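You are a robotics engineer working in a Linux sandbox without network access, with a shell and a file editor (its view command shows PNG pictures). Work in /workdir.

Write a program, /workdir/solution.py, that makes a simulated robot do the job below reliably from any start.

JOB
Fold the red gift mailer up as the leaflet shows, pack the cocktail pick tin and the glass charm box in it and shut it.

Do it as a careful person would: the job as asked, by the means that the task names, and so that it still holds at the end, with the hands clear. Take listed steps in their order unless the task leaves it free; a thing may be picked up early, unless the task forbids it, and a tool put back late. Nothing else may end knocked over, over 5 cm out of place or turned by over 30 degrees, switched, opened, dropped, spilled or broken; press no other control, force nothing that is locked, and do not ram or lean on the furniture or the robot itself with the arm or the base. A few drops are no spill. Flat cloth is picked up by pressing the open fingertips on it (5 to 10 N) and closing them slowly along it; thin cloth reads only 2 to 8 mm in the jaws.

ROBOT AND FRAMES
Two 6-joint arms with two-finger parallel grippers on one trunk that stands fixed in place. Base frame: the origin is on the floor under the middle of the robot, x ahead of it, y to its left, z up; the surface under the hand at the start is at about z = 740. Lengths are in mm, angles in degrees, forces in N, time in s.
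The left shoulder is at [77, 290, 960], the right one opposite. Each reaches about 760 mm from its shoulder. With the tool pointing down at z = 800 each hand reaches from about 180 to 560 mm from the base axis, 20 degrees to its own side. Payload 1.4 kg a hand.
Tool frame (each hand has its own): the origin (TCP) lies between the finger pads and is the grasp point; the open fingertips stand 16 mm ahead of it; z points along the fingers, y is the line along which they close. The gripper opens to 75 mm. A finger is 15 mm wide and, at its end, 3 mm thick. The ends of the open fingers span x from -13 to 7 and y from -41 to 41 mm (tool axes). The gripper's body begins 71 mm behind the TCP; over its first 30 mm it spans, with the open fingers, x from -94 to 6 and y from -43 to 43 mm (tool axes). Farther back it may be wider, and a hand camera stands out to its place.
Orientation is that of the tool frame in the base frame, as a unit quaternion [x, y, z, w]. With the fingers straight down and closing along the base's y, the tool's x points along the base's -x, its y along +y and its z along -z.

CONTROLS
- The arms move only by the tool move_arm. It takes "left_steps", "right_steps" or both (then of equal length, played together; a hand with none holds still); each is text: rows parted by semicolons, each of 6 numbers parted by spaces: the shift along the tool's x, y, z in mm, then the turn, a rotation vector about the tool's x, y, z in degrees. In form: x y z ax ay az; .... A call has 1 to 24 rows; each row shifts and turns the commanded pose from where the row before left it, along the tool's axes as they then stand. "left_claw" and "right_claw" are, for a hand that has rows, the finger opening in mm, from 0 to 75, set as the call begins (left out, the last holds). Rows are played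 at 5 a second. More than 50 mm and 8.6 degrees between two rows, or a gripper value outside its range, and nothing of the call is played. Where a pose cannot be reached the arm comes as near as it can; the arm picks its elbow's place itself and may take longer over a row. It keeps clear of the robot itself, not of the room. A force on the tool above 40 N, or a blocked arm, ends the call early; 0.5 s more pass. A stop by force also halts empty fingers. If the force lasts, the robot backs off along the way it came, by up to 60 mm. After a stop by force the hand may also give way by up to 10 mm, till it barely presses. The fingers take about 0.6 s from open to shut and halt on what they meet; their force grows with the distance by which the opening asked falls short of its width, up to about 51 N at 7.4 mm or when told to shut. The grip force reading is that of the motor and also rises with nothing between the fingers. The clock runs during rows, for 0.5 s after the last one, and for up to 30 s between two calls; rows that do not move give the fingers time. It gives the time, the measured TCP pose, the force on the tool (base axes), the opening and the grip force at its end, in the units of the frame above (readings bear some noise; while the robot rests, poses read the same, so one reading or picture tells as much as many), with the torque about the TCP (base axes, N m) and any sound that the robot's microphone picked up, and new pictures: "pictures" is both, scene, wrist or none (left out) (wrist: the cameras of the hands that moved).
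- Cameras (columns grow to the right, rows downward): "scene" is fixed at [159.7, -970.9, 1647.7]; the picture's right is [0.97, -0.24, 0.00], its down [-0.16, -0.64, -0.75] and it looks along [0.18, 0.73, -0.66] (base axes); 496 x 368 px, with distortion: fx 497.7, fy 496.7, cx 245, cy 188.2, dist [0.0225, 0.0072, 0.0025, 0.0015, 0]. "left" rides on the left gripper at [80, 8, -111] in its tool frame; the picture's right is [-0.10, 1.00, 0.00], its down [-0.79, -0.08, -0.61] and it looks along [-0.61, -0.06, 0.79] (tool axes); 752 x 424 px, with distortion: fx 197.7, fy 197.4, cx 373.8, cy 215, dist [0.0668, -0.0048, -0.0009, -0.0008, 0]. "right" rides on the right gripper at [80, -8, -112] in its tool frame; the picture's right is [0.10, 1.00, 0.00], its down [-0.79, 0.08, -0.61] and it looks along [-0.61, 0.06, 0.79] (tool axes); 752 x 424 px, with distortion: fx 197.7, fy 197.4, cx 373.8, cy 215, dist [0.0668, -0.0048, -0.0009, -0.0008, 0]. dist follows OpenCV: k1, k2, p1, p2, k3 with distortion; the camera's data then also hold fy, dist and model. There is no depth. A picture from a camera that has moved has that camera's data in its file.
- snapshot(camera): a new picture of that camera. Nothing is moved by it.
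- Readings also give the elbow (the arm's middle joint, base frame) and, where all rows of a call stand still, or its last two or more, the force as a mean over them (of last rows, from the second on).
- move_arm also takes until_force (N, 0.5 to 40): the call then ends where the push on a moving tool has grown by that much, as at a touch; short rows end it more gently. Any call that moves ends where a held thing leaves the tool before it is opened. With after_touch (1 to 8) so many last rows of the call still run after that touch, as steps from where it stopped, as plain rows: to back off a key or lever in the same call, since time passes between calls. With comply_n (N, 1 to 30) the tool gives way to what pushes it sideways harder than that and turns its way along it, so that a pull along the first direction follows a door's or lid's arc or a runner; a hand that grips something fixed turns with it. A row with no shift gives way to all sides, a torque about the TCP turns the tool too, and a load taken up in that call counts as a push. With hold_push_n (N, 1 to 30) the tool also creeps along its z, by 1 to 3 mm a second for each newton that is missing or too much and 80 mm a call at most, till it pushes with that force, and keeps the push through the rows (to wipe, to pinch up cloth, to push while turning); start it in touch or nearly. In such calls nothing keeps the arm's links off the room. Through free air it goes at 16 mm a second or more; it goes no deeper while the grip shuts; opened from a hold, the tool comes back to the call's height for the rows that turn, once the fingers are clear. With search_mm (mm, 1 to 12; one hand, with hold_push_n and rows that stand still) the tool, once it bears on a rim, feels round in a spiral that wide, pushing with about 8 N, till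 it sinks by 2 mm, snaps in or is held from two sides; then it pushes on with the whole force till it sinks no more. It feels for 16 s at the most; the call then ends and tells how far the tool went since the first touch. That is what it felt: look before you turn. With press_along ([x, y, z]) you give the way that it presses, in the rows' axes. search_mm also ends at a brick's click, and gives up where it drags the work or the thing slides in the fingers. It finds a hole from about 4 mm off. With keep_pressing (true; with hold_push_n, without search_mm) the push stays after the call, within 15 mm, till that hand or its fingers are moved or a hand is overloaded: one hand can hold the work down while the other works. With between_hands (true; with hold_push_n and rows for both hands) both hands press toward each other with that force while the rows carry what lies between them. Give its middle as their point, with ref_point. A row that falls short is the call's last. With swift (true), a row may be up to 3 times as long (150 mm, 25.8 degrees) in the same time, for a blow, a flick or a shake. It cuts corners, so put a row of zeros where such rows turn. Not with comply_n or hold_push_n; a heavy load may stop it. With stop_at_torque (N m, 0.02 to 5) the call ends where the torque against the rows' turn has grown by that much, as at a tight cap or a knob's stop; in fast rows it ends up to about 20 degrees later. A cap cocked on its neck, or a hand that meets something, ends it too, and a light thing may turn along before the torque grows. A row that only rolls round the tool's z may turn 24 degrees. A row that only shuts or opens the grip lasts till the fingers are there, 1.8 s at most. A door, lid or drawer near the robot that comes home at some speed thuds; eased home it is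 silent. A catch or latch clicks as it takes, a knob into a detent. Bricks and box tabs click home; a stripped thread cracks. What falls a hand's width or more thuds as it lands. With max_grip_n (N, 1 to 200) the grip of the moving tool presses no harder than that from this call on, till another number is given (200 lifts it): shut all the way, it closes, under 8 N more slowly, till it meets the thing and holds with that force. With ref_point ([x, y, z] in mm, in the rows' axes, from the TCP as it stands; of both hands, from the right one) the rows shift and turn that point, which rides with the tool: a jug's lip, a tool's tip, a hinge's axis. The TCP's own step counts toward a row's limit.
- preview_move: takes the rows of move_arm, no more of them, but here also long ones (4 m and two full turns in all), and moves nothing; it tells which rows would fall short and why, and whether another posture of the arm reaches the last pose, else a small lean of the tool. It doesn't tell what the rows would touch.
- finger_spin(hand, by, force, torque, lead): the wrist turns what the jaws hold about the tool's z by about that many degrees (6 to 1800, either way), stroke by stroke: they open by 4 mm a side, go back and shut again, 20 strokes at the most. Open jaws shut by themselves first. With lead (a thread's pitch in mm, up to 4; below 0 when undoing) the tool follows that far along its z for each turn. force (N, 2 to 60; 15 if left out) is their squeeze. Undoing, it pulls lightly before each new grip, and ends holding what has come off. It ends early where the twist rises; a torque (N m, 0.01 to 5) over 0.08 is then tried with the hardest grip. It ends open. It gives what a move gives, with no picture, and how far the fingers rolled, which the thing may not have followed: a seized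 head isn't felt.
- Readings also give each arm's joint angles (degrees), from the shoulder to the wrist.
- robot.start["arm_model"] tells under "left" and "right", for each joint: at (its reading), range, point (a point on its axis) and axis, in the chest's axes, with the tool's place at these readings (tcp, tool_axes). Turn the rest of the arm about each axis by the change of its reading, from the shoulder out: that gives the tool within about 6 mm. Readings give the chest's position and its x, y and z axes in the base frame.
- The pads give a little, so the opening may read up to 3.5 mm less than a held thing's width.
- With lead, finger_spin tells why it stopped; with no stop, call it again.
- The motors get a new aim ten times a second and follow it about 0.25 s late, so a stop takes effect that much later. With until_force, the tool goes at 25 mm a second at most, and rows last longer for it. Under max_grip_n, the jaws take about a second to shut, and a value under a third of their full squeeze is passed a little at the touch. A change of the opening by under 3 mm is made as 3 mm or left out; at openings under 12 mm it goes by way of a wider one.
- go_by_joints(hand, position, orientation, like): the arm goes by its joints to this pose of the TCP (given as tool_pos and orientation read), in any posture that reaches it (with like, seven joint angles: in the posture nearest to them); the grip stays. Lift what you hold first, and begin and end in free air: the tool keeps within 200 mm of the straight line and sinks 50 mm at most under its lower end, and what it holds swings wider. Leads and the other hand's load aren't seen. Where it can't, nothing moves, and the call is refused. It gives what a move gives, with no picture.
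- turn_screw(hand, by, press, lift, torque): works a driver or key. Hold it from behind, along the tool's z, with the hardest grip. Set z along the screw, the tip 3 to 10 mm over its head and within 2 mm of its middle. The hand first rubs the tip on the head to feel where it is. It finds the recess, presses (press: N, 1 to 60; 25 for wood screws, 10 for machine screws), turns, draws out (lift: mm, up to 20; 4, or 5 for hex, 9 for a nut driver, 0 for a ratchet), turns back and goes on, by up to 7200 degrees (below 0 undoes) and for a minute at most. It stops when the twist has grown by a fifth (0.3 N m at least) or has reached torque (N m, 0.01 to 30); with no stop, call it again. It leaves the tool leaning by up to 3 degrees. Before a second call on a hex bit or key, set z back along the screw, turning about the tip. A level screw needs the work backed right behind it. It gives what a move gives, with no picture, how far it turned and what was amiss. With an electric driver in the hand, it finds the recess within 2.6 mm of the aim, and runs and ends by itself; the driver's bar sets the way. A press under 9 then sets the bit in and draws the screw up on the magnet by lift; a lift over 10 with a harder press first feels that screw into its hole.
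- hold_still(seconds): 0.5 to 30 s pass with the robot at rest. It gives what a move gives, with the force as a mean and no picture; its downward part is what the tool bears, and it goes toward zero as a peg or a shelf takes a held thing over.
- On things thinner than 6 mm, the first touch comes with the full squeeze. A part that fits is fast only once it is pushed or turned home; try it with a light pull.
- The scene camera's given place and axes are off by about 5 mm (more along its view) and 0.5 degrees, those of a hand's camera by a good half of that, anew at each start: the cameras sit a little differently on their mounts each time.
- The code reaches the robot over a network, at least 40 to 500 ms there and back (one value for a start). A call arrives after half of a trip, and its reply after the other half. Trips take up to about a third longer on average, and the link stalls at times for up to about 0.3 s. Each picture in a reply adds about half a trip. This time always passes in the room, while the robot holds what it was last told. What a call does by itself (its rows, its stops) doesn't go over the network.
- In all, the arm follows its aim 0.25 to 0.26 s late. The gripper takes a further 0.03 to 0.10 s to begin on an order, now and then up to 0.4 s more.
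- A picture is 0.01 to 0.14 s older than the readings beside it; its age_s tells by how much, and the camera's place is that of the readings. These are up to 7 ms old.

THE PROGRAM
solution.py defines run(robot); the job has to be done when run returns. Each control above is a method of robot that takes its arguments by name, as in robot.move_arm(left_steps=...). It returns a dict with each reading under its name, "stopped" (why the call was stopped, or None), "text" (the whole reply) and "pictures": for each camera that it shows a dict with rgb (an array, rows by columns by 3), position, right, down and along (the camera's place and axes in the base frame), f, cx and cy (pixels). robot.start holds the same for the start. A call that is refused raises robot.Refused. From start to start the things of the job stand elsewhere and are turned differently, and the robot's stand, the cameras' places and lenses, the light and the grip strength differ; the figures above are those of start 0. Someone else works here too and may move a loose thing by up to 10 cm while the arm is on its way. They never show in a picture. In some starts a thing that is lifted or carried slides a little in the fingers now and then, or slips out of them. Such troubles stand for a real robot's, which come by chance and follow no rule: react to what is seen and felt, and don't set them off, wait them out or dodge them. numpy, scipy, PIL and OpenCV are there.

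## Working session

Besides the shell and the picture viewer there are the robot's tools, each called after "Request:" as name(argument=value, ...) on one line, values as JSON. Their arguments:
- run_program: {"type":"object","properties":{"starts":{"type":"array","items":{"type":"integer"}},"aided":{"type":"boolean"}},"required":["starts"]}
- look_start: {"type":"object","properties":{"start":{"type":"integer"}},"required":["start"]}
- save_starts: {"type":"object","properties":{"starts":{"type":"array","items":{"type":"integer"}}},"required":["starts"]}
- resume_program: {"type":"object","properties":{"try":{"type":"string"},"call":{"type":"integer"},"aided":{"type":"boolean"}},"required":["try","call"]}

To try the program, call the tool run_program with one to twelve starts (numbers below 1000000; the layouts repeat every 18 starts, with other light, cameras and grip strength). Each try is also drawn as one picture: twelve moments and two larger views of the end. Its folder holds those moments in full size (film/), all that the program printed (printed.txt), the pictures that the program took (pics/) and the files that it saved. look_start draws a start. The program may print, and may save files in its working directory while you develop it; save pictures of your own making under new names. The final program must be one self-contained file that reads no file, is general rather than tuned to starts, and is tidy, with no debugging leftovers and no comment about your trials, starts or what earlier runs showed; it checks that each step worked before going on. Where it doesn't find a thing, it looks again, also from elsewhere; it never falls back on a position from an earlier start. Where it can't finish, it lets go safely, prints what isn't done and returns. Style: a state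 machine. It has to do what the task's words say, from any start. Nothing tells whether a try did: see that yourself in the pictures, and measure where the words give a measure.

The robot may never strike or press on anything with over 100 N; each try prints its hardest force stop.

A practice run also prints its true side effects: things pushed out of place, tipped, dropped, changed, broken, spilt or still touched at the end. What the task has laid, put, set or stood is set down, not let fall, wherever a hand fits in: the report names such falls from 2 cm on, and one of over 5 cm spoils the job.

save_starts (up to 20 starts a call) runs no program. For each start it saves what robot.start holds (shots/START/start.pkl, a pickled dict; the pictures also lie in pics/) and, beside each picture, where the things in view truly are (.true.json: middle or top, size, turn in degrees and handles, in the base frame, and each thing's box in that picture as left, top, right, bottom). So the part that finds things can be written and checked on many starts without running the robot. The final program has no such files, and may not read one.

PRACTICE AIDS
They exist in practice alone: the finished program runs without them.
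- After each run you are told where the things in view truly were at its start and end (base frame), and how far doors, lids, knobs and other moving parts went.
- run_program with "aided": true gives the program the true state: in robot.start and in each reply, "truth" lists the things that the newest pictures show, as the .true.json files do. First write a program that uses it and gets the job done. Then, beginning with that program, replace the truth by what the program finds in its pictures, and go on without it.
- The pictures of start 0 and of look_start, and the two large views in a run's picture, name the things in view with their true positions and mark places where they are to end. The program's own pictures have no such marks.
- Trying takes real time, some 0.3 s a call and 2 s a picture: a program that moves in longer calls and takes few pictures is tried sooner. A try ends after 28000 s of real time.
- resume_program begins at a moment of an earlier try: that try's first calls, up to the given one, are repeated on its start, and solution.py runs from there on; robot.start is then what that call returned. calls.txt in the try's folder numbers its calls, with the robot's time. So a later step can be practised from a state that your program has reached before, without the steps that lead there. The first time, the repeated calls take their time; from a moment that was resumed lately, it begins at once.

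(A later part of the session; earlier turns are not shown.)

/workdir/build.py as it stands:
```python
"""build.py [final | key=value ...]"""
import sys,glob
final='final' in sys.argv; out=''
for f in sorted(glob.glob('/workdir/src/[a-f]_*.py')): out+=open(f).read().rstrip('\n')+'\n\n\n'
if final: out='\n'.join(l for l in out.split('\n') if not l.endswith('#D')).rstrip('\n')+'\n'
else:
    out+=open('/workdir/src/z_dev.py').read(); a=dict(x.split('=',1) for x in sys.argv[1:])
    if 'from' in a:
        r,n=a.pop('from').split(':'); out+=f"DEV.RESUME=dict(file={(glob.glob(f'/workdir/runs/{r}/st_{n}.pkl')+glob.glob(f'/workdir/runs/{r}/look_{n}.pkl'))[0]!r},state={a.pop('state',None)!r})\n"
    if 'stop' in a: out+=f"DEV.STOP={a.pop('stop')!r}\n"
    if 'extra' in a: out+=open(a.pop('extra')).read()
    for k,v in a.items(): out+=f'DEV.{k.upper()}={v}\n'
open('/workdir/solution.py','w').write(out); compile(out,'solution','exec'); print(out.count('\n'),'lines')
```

```bash
cd /workdir; sed -n 331,620p src/e_hands.py
```

```text
                claws={side: 0})
        self.go({side: [around(102, angle) for angle in angles[1:]]}, stride=10)
        self.go({side: [around(195, angles[-1]), Step((side * 225, 0, 130), axes)]}, stride=20)

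    def outer_wall_step(self, side, angle, opening, radius=None, push=1.2):
        """The back of the inner finger against the underside of a side panel that stands at angle."""
        cos, sin = cos_sin(angle)
        axes = blade(inward(side), np.interp(angle, (30, 90), (45, 30)), np.interp(angle, (30, 80), (10, 24)), 270)
        radial, onward = vec(side * cos, 0, sin), vec(-side * sin, 0, cos)
        at = vec(side * 93.3, np.interp(angle, (0, 50), (-22, 0)), THICK / 2) - 3 * onward
        return Step(at + (radius or np.interp(angle, (15, 90), (114, 104))) * radial, axes, push * onward,
                    finger_toward(axes, -side * U, opening))

    def reach_under_side(self, side):
        """Raises the mailer's front by its wall and puts a fingertip under a side panel."""
        grasp, axes = self.pinch_front_wall(-side), blade(inward(side), 45, 10, 270)
        self.go({side: [Step((side * 215, -20, 110), blade(inward(side), 30, 10, 270)),
                        Step((side * 245, -25, 30), axes)]}, claws={side: 0})
        self.go({-side: Step(grasp + (0, 9, 38), blade(90, -4, 24, outward(-side)))}, stride=8)
        self.settle({side: Step((side * 240, -25, 10), axes)}, within=2)
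        self.go({side: Step((side * 210, -25, 8), axes)}, stride=8)
        self.go({-side: Step((grasp[0], -56.5, grasp[2]), blade(90, 0, 24, outward(-side)), -3 * Z),
                 side: Step((side * 207, -22, 16), axes)}, stride=6)
        self.hold_by_front_wall(-side, grasp)

    def crease_outer_wall(self, side):
        """Bends a side panel up so far that it springs back to a slope with room for a finger below."""
        self.go({side: [self.outer_wall_step(side, angle, 0) for angle in (15, 30, 45, 60)]}, stride=12)
        self.go({side: [self.outer_wall_step(side, angle, 0, radius, 0)
                        for angle, radius in ((45, 110), (30, 112), (17, 116), (17, 160))]
                 + [Step((side * 255, -25, 110), self.outer_wall_step(side, 30, 0).axes)]}, stride=15)
        self.release_front_wall(-side)

    def roll_inner_wall(self, side):
        """Stands the outer wall up and rolls the inner one over the ears, down into the box."""
        slope = self.mailer.angle["outer", side]
        under = max(9, slope - 10)
        self.go({side: [Step((side * 255, -25, 110), self.outer_wall_step(side, 30, 0).axes),
                        self.outer_wall_step(side, under, 0, 160, 0)]}, claws={side: 0})
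        self.go({side: self.outer_wall_step(side, under, 0, 110, 0)}, stride=12)
        for angle, opening in ((30, 0), (50, 20), (70, 44), (90, 66)):
            if angle > slope:
                self.go({side: self.outer_wall_step(side, angle, opening)}, claws={side: opening}, stride=12)
        for angle, radius, tilt, opening in ((110, 39, 30, 66), (130, 38, 28, 66), (150, 40, 25, 66),
                                             (170, 44, 22, 68), (190, 48, 19, 66), (205, 51, 15, 58),
                                             (220, 52, 10, 49), (235, 52, 5, 39), (248, 51, 0, 30)):
            cos, sin = cos_sin(angle)
            axes, onward = blade(inward(side), tilt, 24, 270), vec(-side * sin, 0, cos)
            at = vec(side * (np.interp(angle, (90, 200), (92, 87.5)) + radius * cos), 0, 66 + radius * sin) - 3 * onward
            self.track({side: Step(at, axes, 2 * (onward if angle < 180 else cos * Z),
                                   finger_toward(axes, -side * U, opening))},
                       claws={side: opening}, stride=6, rest=1)
        self.relax(side)

    def roll_curled_wall(self, side):
        """Rolls a side wall that has sprung open again: one finger stands it up, the other presses its curl down."""
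        def outer_finger(at, tilt, opening, force=NO_FORCE):
            axes = blade(inward(side), tilt, 24, 270)
            return Step(at, axes, force, finger_toward(axes, side * U, opening))

        def behind(angle, out=0.0, push=0.0):
            cos, sin = cos_sin(angle)
            onward = vec(-side * sin, 0, cos)
            return outer_finger(vec(side * (93.3 + out), 0, THICK / 2) + 50 * vec(side * cos, 0, sin) - 2 * onward,
                                np.interp(angle, (20, 50, 70, 90), (52, 50, 36, 24)), 70, push * onward)

        under = max(16, self.mailer.angle["outer", side] - 12)
        self.go({side: [Step((side * 255, -15, 120), behind(under).axes), behind(under, 70)]}, claws={side: 70})
        self.go({side: [behind(under)] + [behind(angle, 0, 1.5) for angle in range(30, 91, 15) if angle > under]},
                stride=8)
        for height, tilt, opening in ((46, 16, 54), (36, 10, 47), (27, 5, 39), (22, 0, 30)):
            self.track({side: outer_finger((side * 97, 0, height), tilt, opening, -Z)},
                       claws={side: opening}, stride=5, rest=1)
        self.relax(side)

    def seat_inner_wall(self, side):
        """Pinches a rolled wall. Rocking the hand slides the inner wall up over the base, then down into the slots."""
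        def pinch(tilt, down=0.0, u=89, height=23):
            return Step((side * u, 0, height), blade(inward(side), tilt, 24, 270), -down * Z)

        arm, clicks = self.arms[side], self.clicks
        self.go({side: pinch(3, u=85, height=21)}, claws={side: 20}, stride=3, rest=3, grip=200)
        self.go({side: pinch(5, -1)}, claws={side: 0}, stride=3, rest=3)
        for tilt in (9, 14):
            if arm.opening > 16:
                self.go({side: pinch(tilt, -3)}, twist=3, rest=2)
        for tilt, down in ((0, 0), (-6, 10), (-11, 16)):
            if self.clicks < clicks + 2 and arm.opening < 18:
                self.go({side: pinch(tilt, down)}, twist=3, rest=3)
        self.go({side: Step(self.tip(side), self.axes(side))})
        self.claw([side], 34 if arm.opening < 14 else 60)
        self.go({side: [Step(at, pinch(0).axes) for at in ((side * 90, -20, 80), (side * 170, -30, 115))]}, stride=12)

    def press_rim(self, side):
        """Presses a rolled side wall down until its tabs click into the base."""
        axes, clicks = blade(90, 12, 5, outward(side)), self.clicks
        self.go({side: Step((side * 95, -8, 98), axes)}, claws={side: 0})
        self.settle({side: Step((side * 87, -8, 76), axes)})
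        self.go({side: Step((side * 87, -8, 66), axes, -3 * Z)}, stride=5)
        for force in (8, 14, 22):
            if self.clicks > clicks + 1 or self.tip(side)[2] < 60:
                break
            self.go({side: Step(self.tip(side), axes, -force * Z)}, rest=2)
        self.lift([side], 40)
        self.go({side: Step((side * 190, -20, 125), axes)})

    def grasp_of(self, item):
        """The nearer hand, and its lean and heading that suit the arm best for taking an item across its width."""
        side, tip = LEFT if item.place[1] > 0 else RIGHT, vec(*item.place[:2], TABLE + item.floor)

        def comfort(option):
            margins = [self.arms[side].margin(tip + height * Z, blade(0, 0, *option)) for height in (5, 75)]
            return min(*margins, 25) - abs(option[0]) / 2 + 5 * heading(option[1]) @ heading(-side * 110)

        return side, *max(itertools.product((0, 15, -15, 28, -28), item.place[2] + vec(0, 180)), key=comfort)

    def pick(self, item):
        """Takes an item after a close look at it. Returns the hand, its lean and its height over the item's foot."""
        def over(height):
            return self.fixed(*item.place[:2], item.floor + height, blade(0, 0, lean, camera))

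        for _ in range(4):
            side, lean, camera = self.grasp_of(item)
            believed = item.place.copy()
            self.go({side: over(85)}, claws={side: 75}, rest=2, grip=200, pictures="wrist")
            if not find_item(item, [self.views()[side]], 130):
                raise Trouble(f"the {item.name} is not where it was")
            DEV.item(self, item)  #D
            if norm((item.place - believed)[:2]) < 20:
                break
        camera += (item.place[2] - camera + 90) % 180 - 90
        self.settle({side: over(34)})
        self.settle({side: over(6)}, stride=10)
        self.claw([side], 0, grip=12, rows=7)
        height = self.tip(side)[2] - item.floor
        if height > 13 or not self.holds(side, item):
            raise Trouble(f"the fingers missed the {item.name}")
        return side, lean, height

    def holds(self, side, item):
        return abs(self.arms[side].opening - item.size[1] + 1) < 5

    def carry(self, side, item, way, **options):
        self.go({side: way}, retries=0, **options)
        if not self.holds(side, item):
            raise Trouble(f"the {item.name} slipped out of the fingers")

    def set_down(self, side, item, at, axes):
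        """Lowers a held item until it rests and opens the fingers."""
        self.settle({side: Step(at + 12 * Z, axes)}, stride=15, retries=0)
        self.carry(side, item, Step(at, axes, -2 * Z), stride=4, rest=2)
        self.go({side: Step(self.tip(side), axes)})
        self.claw([side], min(75, item.size[1] + 10))

    def park(self, item):
        """Moves an item out of the way, close over the table."""
        side, lean, height = self.pick(item)
        outline, y = np.vstack(self.mailer.outlines(Z)), -side * 350
        while np.linalg.norm(outline[:, :2] - (400, y), axis=1).min() < 75:
            y -= side * 20
        spot = self.fixed(400, y, height, blade(0, 0, lean, -side * 90))
        self.carry(side, item, [Step(self.tip(side) + 14 * Z, self.axes(side)), Step(spot.at + 14 * Z, spot.axes)],
                   stride=20)
        item.place, item.floor = vec(400, y, 90), 0.0
        self.set_down(side, item, spot.at, spot.axes)
        self.lift([side], 80)

    def stow(self, item, v, floor):
        """Lays an item in the box; the hand tilts a little to keep clear of the lid."""
        side, lean, height = self.pick(item)
        axes = blade(90, 12, lean, outward(side))
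        self.carry(side, item, [Step(self.tip(side) * (1, 1, 0) + 94 * Z, self.axes(side)),
                                Step((side * 170, -10, 94), axes)], stride=25)
        self.carry(side, item, [Step((0, v - 16, 94), axes), Step((0, v - 8, 60), axes)], stride=25)
        origin, frame = self.mailer.frame()
        item.place, item.floor = np.r_[(origin + v * frame[:, 1])[:2], self.mailer.place[2]], floor
        self.set_down(side, item, vec(0, v, floor + height + item.size[1] / 10), axes)
        self.go({side: [Step((0, v - 16, 100), axes), Step((side * 170, -20, 125), axes)]}, stride=20)

    def crack_flap(self):
        """Pinches the upright tuck flap and works its crease."""
        lid = self.mailer.angle["back"] + self.mailer.angle["lid"] - 90

        def grasp(flap, along=26, force=NO_FORCE):
            return Step(flap_point(lid, flap, along, along + 14), blade(90, lid + flap, 45, 0), force)

        aside = Step((180, 20, 210), grasp(5).axes)
        self.go({RIGHT: [aside, Step(grasp(0, 75).at, aside.axes)]}, claws={RIGHT: 44})
        self.settle({RIGHT: grasp(0)}, within=2, stride=15)
        self.claw([RIGHT], 0, grip=25, rows=6)
        self.go({RIGHT: [grasp(flap, force=vec(0, 1.2 * (flap > 15), -5)) for flap in np.linspace(10, 52, 5)]
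                 + [grasp(flap, force=-5 * Z) for flap in np.linspace(42, 2, 4)] + [grasp(2)]}, stride=8)
        self.claw([RIGHT], 44)
        self.go({RIGHT: [Step(grasp(7, 70).at, grasp(2).axes), aside]}, stride=20)

    def tuck_wings(self):
        """Folds both wings in, lowers the lid by them till they enter the box, and pushes it on by the flap."""
        start = self.mailer.angle["back"] + self.mailer.angle["lid"] - 90

        def grasp(side, wing, lid, back=0.0, out=0.0, force=NO_FORCE):
            turn = rotation(lid * U) @ rotation(-side * wing * Z)
            axes = turn @ blade(0, 0, 36 - lid / 8, outward(side))
            at = lid_point(lid, 70, side * 82.3) + 38 * side * turn[:, 0] - back * axes[:, 2]
            return Step(at + out * vec(side, 0, 1 / 3), axes, force)

        bent = {side: self.mailer.angle["wing", side] for side in SIDES}
        self.go({side: [Step((side * 230, -10, 180), grasp(side, bent[side], start).axes),
                        grasp(side, bent[side], start, 50)] for side in SIDES}, claws=both(36))
        self.go({side: grasp(side, bent[side], start) for side in SIDES}, stride=10)
        self.claw(SIDES, 0, grip=25, rows=7)
        self.go({side: [grasp(side, wing, start, force=-3 * Z) for wing in np.linspace(bent[side], 89, 10)[1:]]
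                 + [grasp(side, 89, lid, force=-5 * Z) for lid in np.linspace(start, 44, 10)[1:]]
                 for side in SIDES}, stride=8)
        pusher, top = blade(90, 15, 22, 0), flap_point(44, 3, 24, 12, 2)
        self.go({RIGHT: grasp(RIGHT, 89, 44)})
        self.claw([RIGHT], 20)
        self.go({RIGHT: [grasp(RIGHT, 89, 44, 28), grasp(RIGHT, 89, 44, 28, 30),
                         Step((150, -20, 110), blade(90, 55, 10, -20)), Step((140, -30, 190), blade(90, 20, 20, 0)),
                         Step(top + (50, 0, 40), pusher)]}, stride=25)
        self.go({RIGHT: [Step(top + 25 * Z, pusher), Step(top + 2 * Z, pusher)]}, claws={RIGHT: 0}, stride=12)
        self.go({LEFT: grasp(LEFT, 89, 44)})
        self.claw([LEFT], 20)
        self.go({LEFT: [grasp(LEFT, 89, 44, 26), grasp(LEFT, 89, 44, 26, 30),
                        Step((-150, -15, 110), blade(90, 55, 10, 200)), Step((-190, 20, 135), blade(90, -8, 30, 180))]},
                stride=25)
        self.go({RIGHT: [Step(flap_point(lid, 14, 24, 12, 3), pusher, -1.5 * Z) for lid in range(46, 77, 6)]}, stride=8)
        self.go({RIGHT: [Step(flap_point(lid, 12, 26, 12, 3), pusher) for lid in (66, 56, 46)]
                 + [Step((40, -105, 180), pusher), Step((170, -70, 175), pusher)]}, stride=12)

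    def tuck_flap(self):
        """With one hand as a stop behind the box, curls the flap under and steers it in behind the front wall."""
        lid, bent = self.mailer.angle["back"] + self.mailer.angle["lid"] - 90, self.mailer.angle["flap"]
        stop = Step((6, 66, 48), blade(90, -7, 48, 180))

        def backstop(force):
            return Step(stop.at, stop.axes, -force[1] * V)

        def at_edge(flap, ahead=0.0, force=NO_FORCE, tilt=None):
            now = np.interp(flap, (20, 80), (lid, 50))
            shape = flap if tilt is None else tilt
            axes = blade(90, np.interp(shape, (35, 96), (-2, 14)), np.interp(shape, (35, 96), (42, 36)), 0)
            return Step(flap_point(now, flap, 54, -8) + (0, ahead - 8, -16), axes, force)

        first = at_edge(bent, -14)
        self.go({LEFT: [Step(at, stop.axes) for at in ((-160, 85, 125), (-40, 82, 90), stop.at + 8 * V)],
                 RIGHT: [Step(first.at + (130, 0, 30), first.axes), first]}, claws=both(0), stride=20)
        self.go({LEFT: stop, RIGHT: at_edge(bent)}, stride=4, rest=1)
        for flap, strength in ((32, 3), (46, 5), (60, 5), (76, 4), (94, 3.5)):
            if flap > bent + 5:
                force = strength * unit(LID_HINGE - flap_point(lid, flap, 54))
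                self.track({LEFT: backstop(force), RIGHT: at_edge(flap, max(0, flap - 35) / 10, force)}, 3, stride=5)
        self.relax(*SIDES)
        self.go({LEFT: stop, RIGHT: [at_edge(80), at_edge(60, tilt=70), at_edge(45, -15, tilt=70)]}, stride=10)
        pad = blade(90, 27, 30, 0)
        finger = finger_toward(pad, -V, 44)
        self.go({RIGHT: [Step((0, -112, 150), self.axes(RIGHT)), Step((5, -95, 175), pad)]}, stride=20)
        self.go({RIGHT: [Step(at, pad, finger=finger) for at in ((5, -70, 172), flap_point(45, 48, 30, 4, 10))]},
                claws={RIGHT: 46}, stride=15)
        for lid, flap, along, strength in ((45, 62, 30, 2), (45, 80, 30, 3.5), (47, 97, 30, 4.5), (52, 113, 30, 4.5),
                                           (57, 113, 30, 4.5), (62, 112, 30, 4.5), (68, 108, 28, 4.5)):
            at = flap_point(lid, flap, along, 4, 1.5)
            force = strength * unit(LID_HINGE + 4 * U - at) - 2.5 * (lid > 55) * Z
            self.track({LEFT: backstop(0.8 * force), RIGHT: Step(at, pad, force, finger)}, stride=5)
        self.relax(*SIDES)
        rear = finger_toward(pad, V, 74)
        self.go({LEFT: stop, RIGHT: Step(self.tip(RIGHT, -finger), pad, -2 * Z, rear)}, claws={RIGHT: 75},
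                stride=6, rest=2)
        self.go({LEFT: [Step(at, stop.axes) for at in ((0, 78, 80), (-170, 60, 135))]}, stride=20)
        self.push_lid_home(74)

    def push_lid_home(self, first):
        """Lowers the lid with the rear fingertip of the open right hand and presses it shut."""
        axes = blade(90, 10, 25, 0)
        rear = finger_toward(axes, V, 74)
        self.go({RIGHT: [Step(lid_point(lid, 74, 4, 3), axes, -5 * Z, rear) for lid in np.linspace(first, 89, 3)]},
                stride=6, rest=1)
        if 62 < self.tip(RIGHT, rear)[2] < 74:
            for force in (10, 18):
                self.go({RIGHT: Step(self.tip(RIGHT), axes, -force * Z)}, rest=2)
        self.lift([RIGHT], 70)
```

```bash
cd /workdir; cat src/f_job.py src/z_dev.py; cat s.sh r.sh o.sh
```

```text
# ------------------------------------------------------- the state machine

MAIN_CREASES = ["back", "lid", "flap", "front"]


class Job:
    """Each state tests whether its step is done. If so it returns the next state; if not it acts and looks."""

    def __init__(self, robot):
        self.mailer = Mailer()
        self.angle = self.mailer.angle
        self.hands = Hands(robot, self.mailer)
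        self.items = [Item("cocktail pick tin", "green", (115, 42, 18)), Item("glass charm box", "blue", (85, 52, 20))]
        self.packed, self.locked = [], []
        self.tries = collections.Counter()
        self.doubtful = []

    def run(self):
        state = self.find_blank
        state = DEV.begin(self, state)  #D
        try:
            while state:
                DEV.enter(self, state)  #D
                try:
                    state = state()
                except Trouble as trouble:
                    print(f"{state.__name__}: {trouble}")
                    self.recover()
        except Failure as failure:
            print(f"Not done: {failure} (state {state.__name__}; the steps after it are not done either).")
            self.clear_hands()
        else:
            print("The mailer is folded, packed and shut.")

    def attempt(self, what, most, expected=None):
        """Counts a try, and notes the creases that it is to change with the angles expected of them."""
        self.tries[what] += 1
        if self.tries[what] > most:
            raise Failure(f"could not {what}")
        self.doubtful = expected or {}

    def clear_hands(self):
        for _ in range(3):
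            try:
                return self.hands.withdraw()
            except Trouble as trouble:
                print(f"withdrawing: {trouble}")

    def recover(self):
        while True:
            self.attempt("get on after repeated troubles", 12, self.doubtful)
            self.clear_hands()
            try:
                return self.look()
            except Trouble as trouble:
                print(f"looking: {trouble}")

    # ---- seeing

    def look(self):
        """Finds the mailer's place and folds anew, from other places if need be, and the loose items."""
        self.angle.update(self.doubtful, base=0.0)
        for shift in (0, 50, -40):
            self.hands.stand_by(shift)
            views = list(self.hands.views().values())
            DEV.before(self)  #D
            seen = self.fit(views)
            seen = DEV.after(self, seen)  #D
            if seen:
                break
        else:
            raise Failure("the mailer is not to be seen")
        self.doubtful = {}
        for item in self.items:
            if item not in self.packed:
                item.seen = find_item(item, views, 130) or find_item(item, views, 600)

    def fit(self, views):
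        search(self.mailer, views, "red", 120, range(-30, 31, 5), 4, 300, pull=0.001)
        for _ in range(2):
            for crease in self.doubtful:
                scan(self.mailer, views, crease, range(0, 121, 6))
        creases = MAIN_CREASES + [crease for crease in self.doubtful if crease not in MAIN_CREASES]
        return refine(self.mailer, views, creases if self.angle["back"] > 3 or self.doubtful else ())[0] > 0.6

    def glance(self, creases=()):
        """Corrects the belief by the pictures of the last move, with the hands still at work."""
        DEV.before(self)  #D
        refine(self.mailer, list(self.hands.views((3, 1.5)).values()), creases, (10, 6, 4, 3), 5)
        DEV.after(self, True)  #D

    def locate(self, item):
        """Makes sure that an item is in view, looking from other places if it is not."""
        for shift in (60, -50, 120):
            if not item.seen:
                self.hands.stand_by(shift)
                item.floor = 0.0
                item.seen = find_item(item, list(self.hands.views().values()), 600)
        if not item.seen:
            raise Failure(f"the {item.name} is not to be seen")

    # ---- making room

    def make_ready(self, x, slack):
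        """Clears the work place and brings the mailer to it, square and x from the robot. Tells if it acted."""
        for item in self.items:
            if item not in self.packed and item.seen and (abs(item.top()[:, 1]).min() < 270
                                                          or self.hands.grasp_of(item)[1]):
                self.attempt(f"move the {item.name} aside", 5)
                self.hands.park(item)
                self.look()
                return True
        goal = vec(x, 0, -90)
        if (abs(self.mailer.place - goal) < slack).all():
            return False
        self.attempt("bring the mailer to its place", 14)
        if max(self.angle["outer", side] for side in SIDES) > 10:
            self.hands.tow(goal)
        else:
            self.hands.drag(goal)
        self.look()
        return True

    # ---- the states, in the leaflet's order

    def find_blank(self):
        """Finds the blank in the scene picture and takes it as the mark for all three cameras."""
        self.attempt("find the blank", 4)
        if self.tries["find the blank"] > 1:
            self.hands.stand_by(40 * self.tries["find the blank"])
        views = self.hands.views()
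        search(self.mailer, list(views.values()), "red", 300, range(-180, 180, 8), 6, 300)
        scene = views["scene"]
        scene.doubt = np.repeat((6, 0.5), 3)
        if refine(self.mailer, [scene], reaches=(10, 6, 4, 3), place_doubt=50)[0] < 0.7:
            return self.find_blank
        self.hands.scene = scene.axes, scene.eye
        self.hands.sight_both()
        self.hands.stand_by()
        if self.hands.blank_unmoved():
            self.hands.sight_both()
        self.hands.calibrate()
        self.look()
        for item in self.items:
            self.locate(item)
        return self.calibrate

    def calibrate(self):
        if self.make_ready(278, (10, 20, 5)):
            return self.calibrate
        self.attempt("calibrate the arms", 3)
        earlier = list(self.hands.sightings)
        for side in SIDES:
            self.hands.tour(side)
        self.hands.stand_by()
        if not self.hands.blank_unmoved():
            self.hands.sightings = earlier
            self.look()
            return self.calibrate
        self.hands.sight_both()
        self.hands.calibrate()
        self.look()
        return self.lift_back_wall

    def lift_back_wall(self):
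        if self.angle["back"] > 15:
            return self.crease_back_wall
        if not self.make_ready(278, (14, 25, 6)):
            self.attempt("lift the back wall", 6, {"back": 30, "lid": 2})
            self.hands.flick_up_lid()
            self.look()
        return self.lift_back_wall

    def crease_back_wall(self):
        tries = self.tries["stand the back wall up"]
        if self.angle["back"] > (86, 86, 83, 75)[tries]:
            return self.lift_front_wall
        if not self.make_ready(350, (14, 25, 6)):
            self.attempt("stand the back wall up", 3, {"back": 89, "lid": 4})
            self.hands.crease_back_wall(147 + 3 * tries)
            self.look()
        return self.crease_back_wall

    def lift_front_wall(self):
        if self.angle["front"] > 28:
            return self.crease_front_wall
        if not self.make_ready(392, (16, 25, 6)):
            self.attempt("lift the front wall", 4, {"front": 46, "back": 67})
            self.hands.rock_back()
            self.angle.update(base=25, back=70)
            self.glance(["base", "back", "lid"])
            self.hands.raise_front_wall()
            self.look()
        return self.lift_front_wall

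    def crease_front_wall(self):
        if self.angle["front"] > 75:
            return self.fold_ears
        if not self.make_ready(395, (25, 35, 9)):
            self.attempt("stand the front wall up", 3, {"front": 84})
            self.hands.crease_front_wall()
            self.look()
        return self.crease_front_wall

    def fold_ears(self):
        flat = [(ear, side) for ear in ("back ear", "front ear") for side in (RIGHT, LEFT)
                if self.angle[ear, side] < 60]
        if not flat:
            return self.lift_outer_walls
        if not self.make_ready(395, (25, 35, 9)):
            ear, side = flat[0]
            self.attempt(f"fold the {NAME[side]} {ear} in", 3, {flat[0]: 83})
            if ear == "back ear":
                self.hands.fold_back_ear(side)
            else:
                self.hands.fold_front_ear(side)
            self.look()
        return self.fold_ears

    def lift_outer_walls(self):
        flat = [side for side in (RIGHT, LEFT) if self.angle["outer", side] < 13]
        if not flat:
            return self.lock_side_walls
        if not self.make_ready(400, (28, 40, 10)):
            side = flat[0]
            self.attempt(f"lift the {NAME[side]} outer wall", 4, {("outer", side): 22})
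            self.hands.reach_under_side(side)
            self.hands.crease_outer_wall(side)
            self.look()
        return self.lift_outer_walls

    def lock_side_walls(self):
        loose = [side for side in (RIGHT, LEFT) if side not in self.locked]
        if not loose:
            return self.pack
        side = loose[0]
        if self.angle["outer", side] < 13:
            return self.lift_outer_walls
        if self.make_ready(400, (28, 40, 10)):
            return self.lock_side_walls
        rolled = {("outer", side): 90, ("rim", side): 85, ("inner", side): 95, "back": 88, "front": 90}
        clicks = self.hands.clicks
        if self.angle["outer", side] < 78:
            self.attempt(f"roll the {NAME[side]} inner wall in", 4, rolled)
            self.hands.hold_by_front_wall(-side, self.hands.pinch_front_wall(-side))
            self.hands.push_back_wall(side, (108, 86, 104) if self.locked else (56, 70, 82, 93, 78))
            self.hands.take_pictures()
            self.glance(["back", "lid", "front"])
            if self.angle["rim", side] + self.angle["inner", side] > 50:
                self.hands.roll_curled_wall(side)
            else:
                self.hands.roll_inner_wall(side)
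            self.hands.seat_inner_wall(side)
            self.hands.release_front_wall(-side)
        else:
            self.attempt(f"lock the {NAME[side]} inner wall", 3, rolled)
            self.hands.press_rim(side)
        self.look()
        if self.hands.clicks > clicks and self.angle["outer", side] > 78:
            self.locked.append(side)
        return self.lock_side_walls

    def pack(self):
        loose = [item for item in self.items if item not in self.packed]
        if not loose:
            return self.tuck_wings
        item = loose[0]
        self.locate(item)
        origin, frame = self.mailer.frame()
        if (abs((item.top() - origin) @ frame)[:, :2] < (92, 62)).all():
            self.packed.append(item)
        elif not self.make_ready(400, (28, 40, 10)):
            self.attempt(f"pack the {item.name}", 5)
            self.hands.stow(item, 12 - 4 * len(self.packed), THICK + sum(other.size[2] for other in self.packed))
            self.look()
        return self.pack

    def tuck_wings(self):
        if self.angle["lid"] > 36:
            return self.shut_lid
        if self.make_ready(400, (28, 40, 10)):
            return self.tuck_wings
        if self.angle["flap"] < 7:
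            self.attempt("bend the tuck flap", 3, {"flap": 13})
            self.hands.crack_flap()
        else:
            self.attempt("tuck the wings in", 4, {"lid": 50, "flap": 19, ("wing", LEFT): 88, ("wing", RIGHT): 88})
            self.hands.tuck_wings()
        self.look()
        return self.tuck_wings

    def shut_lid(self):
        if self.angle["lid"] > 85:
            return None
        if self.angle["lid"] < 36:
            return self.tuck_wings
        self.attempt("shut the lid", 5, {"lid": 90, "flap": 90})
        self.hands.tuck_flap()
        self.look()
        return self.shut_lid


def run(robot):
    Job(robot).run()
import pickle, sys, os, time, traceback
np.set_printoptions(precision=1, suppress=True, linewidth=250)
TN={'front':'front wall','back':'back wall','lid':'lid','flap':'tuck flap'}
for _s in SIDES:
    for _a,_b in (('front ear','front ear'),('back ear','back ear'),('outer','outer wall'),('rim','wall top'),('inner','inner wall'),('wing','lid wing')): TN[_a,_s]=NAME[_s]+' '+_b
SH={k:({'front':'fw','back':'bw','lid':'l','flap':'tf'}[k] if isinstance(k,str) else NAME[k[1]][0]+{'front ear':'fe','back ear':'be','outer':'ow','rim':'wt','inner':'iw','wing':'lw'}[k[0]]) for k in TN}
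class DEV:
    n=0; T={}; shown={}; out=None; RESUME={}; STOP=None; OVERRIDE=True; KEEP=True; job=None
    @staticmethod
    def log(*a):
        if DEV.out is None: DEV.out=open('out.txt','w')
        print(*a,file=DEV.out,flush=True)
    @staticmethod
    def take(r):
        for t in r.get('truth',[]): DEV.T[t['name'].replace('red gift mailer ','')]=dict(t,n=DEV.n)
    @staticmethod
    def tang(fresh=True): return {k:DEV.T[n]['now'] for k,n in TN.items() if n in DEV.T and (DEV.T[n]['n']==DEV.n or not fresh)}
    @staticmethod
    def tplace():
        m=DEV.T.get('red gift mailer'); return None if m is None or m['n']!=DEV.n else vec(*m['centre'][:2],m['yaw'])
    @staticmethod
    def called(rig,control,args):
        DEV.n+=1; DEV.take(rig.reply); f=sys._getframe(2); w=[]
        while f and f.f_code.co_name!='run':
            if f.f_code.co_name not in ('go','call','settle','track','<dictcomp>'): w.append(f'{f.f_code.co_name}:{f.f_lineno}')
            f=f.f_back
        o=f"{DEV.n} {'<'.join(w[:2] if w[0].split(':')[0] in ('claw','lift','swing','pin','wait','slide','carry') else w[:1])}"; org,fr=rig.mailer.frame()
        for s,a in rig.arms.items():
            if a.name+'_steps' in args or control!='move_arm':
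                t=rig.tip(s); o+=' %s(%.0f %.0f %.0f)e(%.0f %.0f %.0f)o%.0f'%(a.name[0].upper(),*t,*(t-fr.T@(a.aim[0]-org)),a.opening)
        for k,v in DEV.tang().items():
            if abs(v-DEV.shown.get(k,0))>=2.5: o+=' %s=%.0f'%(SH[k],v); DEV.shown[k]=v
        p=DEV.tplace()
        if p is not None:
            m=DEV.T['red gift mailer']; o+=' M(%.0f %.0f y%.0f%s)'%(*(fr.T@vec(*(p-rig.mailer.place)[:2],0))[:2],p[2]-rig.mailer.place[2],' t%d'%m['tilt'] if m['tilt'] else '')
        ex=[l for l in rig.reply['text'].split('\n') if l and not l.startswith(('clock','left_','right_','chest','left joints allow','right joints allow'))]
        DEV.log(o.replace('-0 ','0 ').replace('-0)','0)'),*(['>>',ex] if ex else []))
    @staticmethod
    def state(job):
        h=job.hands
        return dict(mailer=vars(job.mailer),items=[vars(i) for i in job.items],packed=[job.items.index(i) for i in job.packed],
            job={k:v for k,v in vars(job).items() if k not in ('mailer','angle','hands','items','packed')},
            hands={k:v for k,v in vars(h).items() if k not in ('robot','mailer','reply','arms')},arms={s:vars(a) for s,a in h.arms.items()},n=DEV.n,T=DEV.T,clock=h.reply['clock'])
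    @staticmethod
    def restore(job,d):
        job.mailer.place=d['mailer']['place']; job.angle.update(d['mailer']['angle'])
        for i,v in zip(job.items,d['items']): vars(i).update(v)
        job.packed=[job.items[i] for i in d['packed']]; vars(job).update(d['job']); vars(job.hands).update(d['hands'])
        for s,a in job.hands.arms.items(): vars(a).update(d['arms'][s])
        DEV.n=d['n']; DEV.T=d['T']
    @staticmethod
    def begin(job,state):
        DEV.job=job; DEV.t0=time.time(); DEV.take(job.hands.reply)
        if DEV.RESUME:
            d=pickle.load(open(DEV.RESUME['file'],'rb')); DEV.restore(job,d); DEV.log('resumed',DEV.RESUME,d['clock'],job.hands.reply['clock']); job.tries.clear()
            return getattr(job,DEV.RESUME.get('state') or d['state'])
        return state
    @staticmethod
    def enter(job,state):
        pickle.dump(dict(DEV.state(job),state=state.__name__),open(f'st_{DEV.n}.pkl','wb'))
        DEV.log(f'=== {DEV.n} {state.__name__} t={job.hands.reply["clock"]:.0f} real={time.time()-DEV.t0:.0f}',job.mailer.place,' '.join('%s=%.0f'%(SH[k],v) for k,v in DEV.tang(False).items() if abs(v)>2))
        if state.__name__==DEV.STOP: raise Failure('dev stop')
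    @staticmethod
    def sighted(rig,side,view,share):
        a=rig.arms[side]; ax,eye=a.camera(a.mount(rig.reply['pictures'][a.name]),a.joints,a.calibration)
        DEV.log('  sight',a.name,'%.2f'%share,view.eye-eye,rotvec(view.axes@ax.T))
    @staticmethod
    def item(rig,item):
        t=DEV.T.get(item.name)
        if t and t['n']==DEV.n: DEV.log('  item',item.name,item.place,'err',item.place[:2]-t['centre'][:2],'%.0f'%((item.place[2]-t['yaw']+90)%180-90))
    @staticmethod
    def before(job):
        if DEV.KEEP: pickle.dump(dict(DEV.state(job),reply=job.hands.reply,kind=sys._getframe(1).f_code.co_name,creases=sys._getframe(1).f_locals.get('creases')),open(f'look_{DEV.n}.pkl','wb'))
    @staticmethod
    def after(job,seen):
        p=DEV.tplace(); ta=DEV.tang(); m=job.mailer
        if p is None: DEV.log('  LOOK',seen,m.place,' '.join('%s=%.0f'%(SH[k],v) for k,v in m.angle.items() if k in SH and abs(v)>2)); return seen
        e=m.place-p; bad={k:v for k,v in ta.items() if abs(m.angle[k]-v)>4}
        DEV.log('  LOOK',seen,'err',e,' '.join('%s=%.0f/%.0f'%(SH[k],m.angle[k],v) for k,v in bad.items()),'base %.0f/%d'%(m.angle['base'],DEV.T['red gift mailer']['tilt']) if m.angle['base'] else '')
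        if DEV.OVERRIDE:
            if (abs(e)>(12,12,4)).any() and not m.angle['base']: m.place=p; DEV.log('  OVERRIDE place')
            for k,v in bad.items():
                if abs(m.angle[k]-v)>6: m.angle[k]=v
            return True
        return seen
_run=run
def run(robot):
    try: _run(robot)
    except Exception: DEV.log(traceback.format_exc()); print(traceback.format_exc())
# s.sh RUNGLOB : states, looks, troubles
for d in runs/$1*; do echo "#### $d"; grep -E '===|LOOK|item|OVERR|>>|Trace|Error' $d/out.txt | sed 's/ real=[0-9]*//' | cut -c1-${2:-200}; done
# r.sh RUN FROM TO : call lines
awk -v a=$2 -v b=$3 '{n=($1=="===")?$2:$1; if (n ~ /^[0-9]+$/) c=n+0; if (c>=a && c<=b) print}' runs/$1*/out.txt | cut -c1-${4:-220}
d=$(ls -d runs/* | sort | tail -1); echo $d; cut -c1-${1:-250} $d/out.txt
```

```bash
cd /workdir; sed -i 's/for tilt, down in ((0, 0), (-6, 10), (-11, 16)):/for tilt, down in ((0, 0), (-6, 10), (-8, 16)):/' src/e_hands.py; python3 build.py; nproc; free -g | head -2; df -h /workdir | tail -1; du -sh runs
```

```text
1755 lines
2
               total        used        free      shared  buff/cache   available
Mem:               3           0           3           0           0           3
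/dev/vda        252G  2.5G   79G   3% /
986M	runs
```

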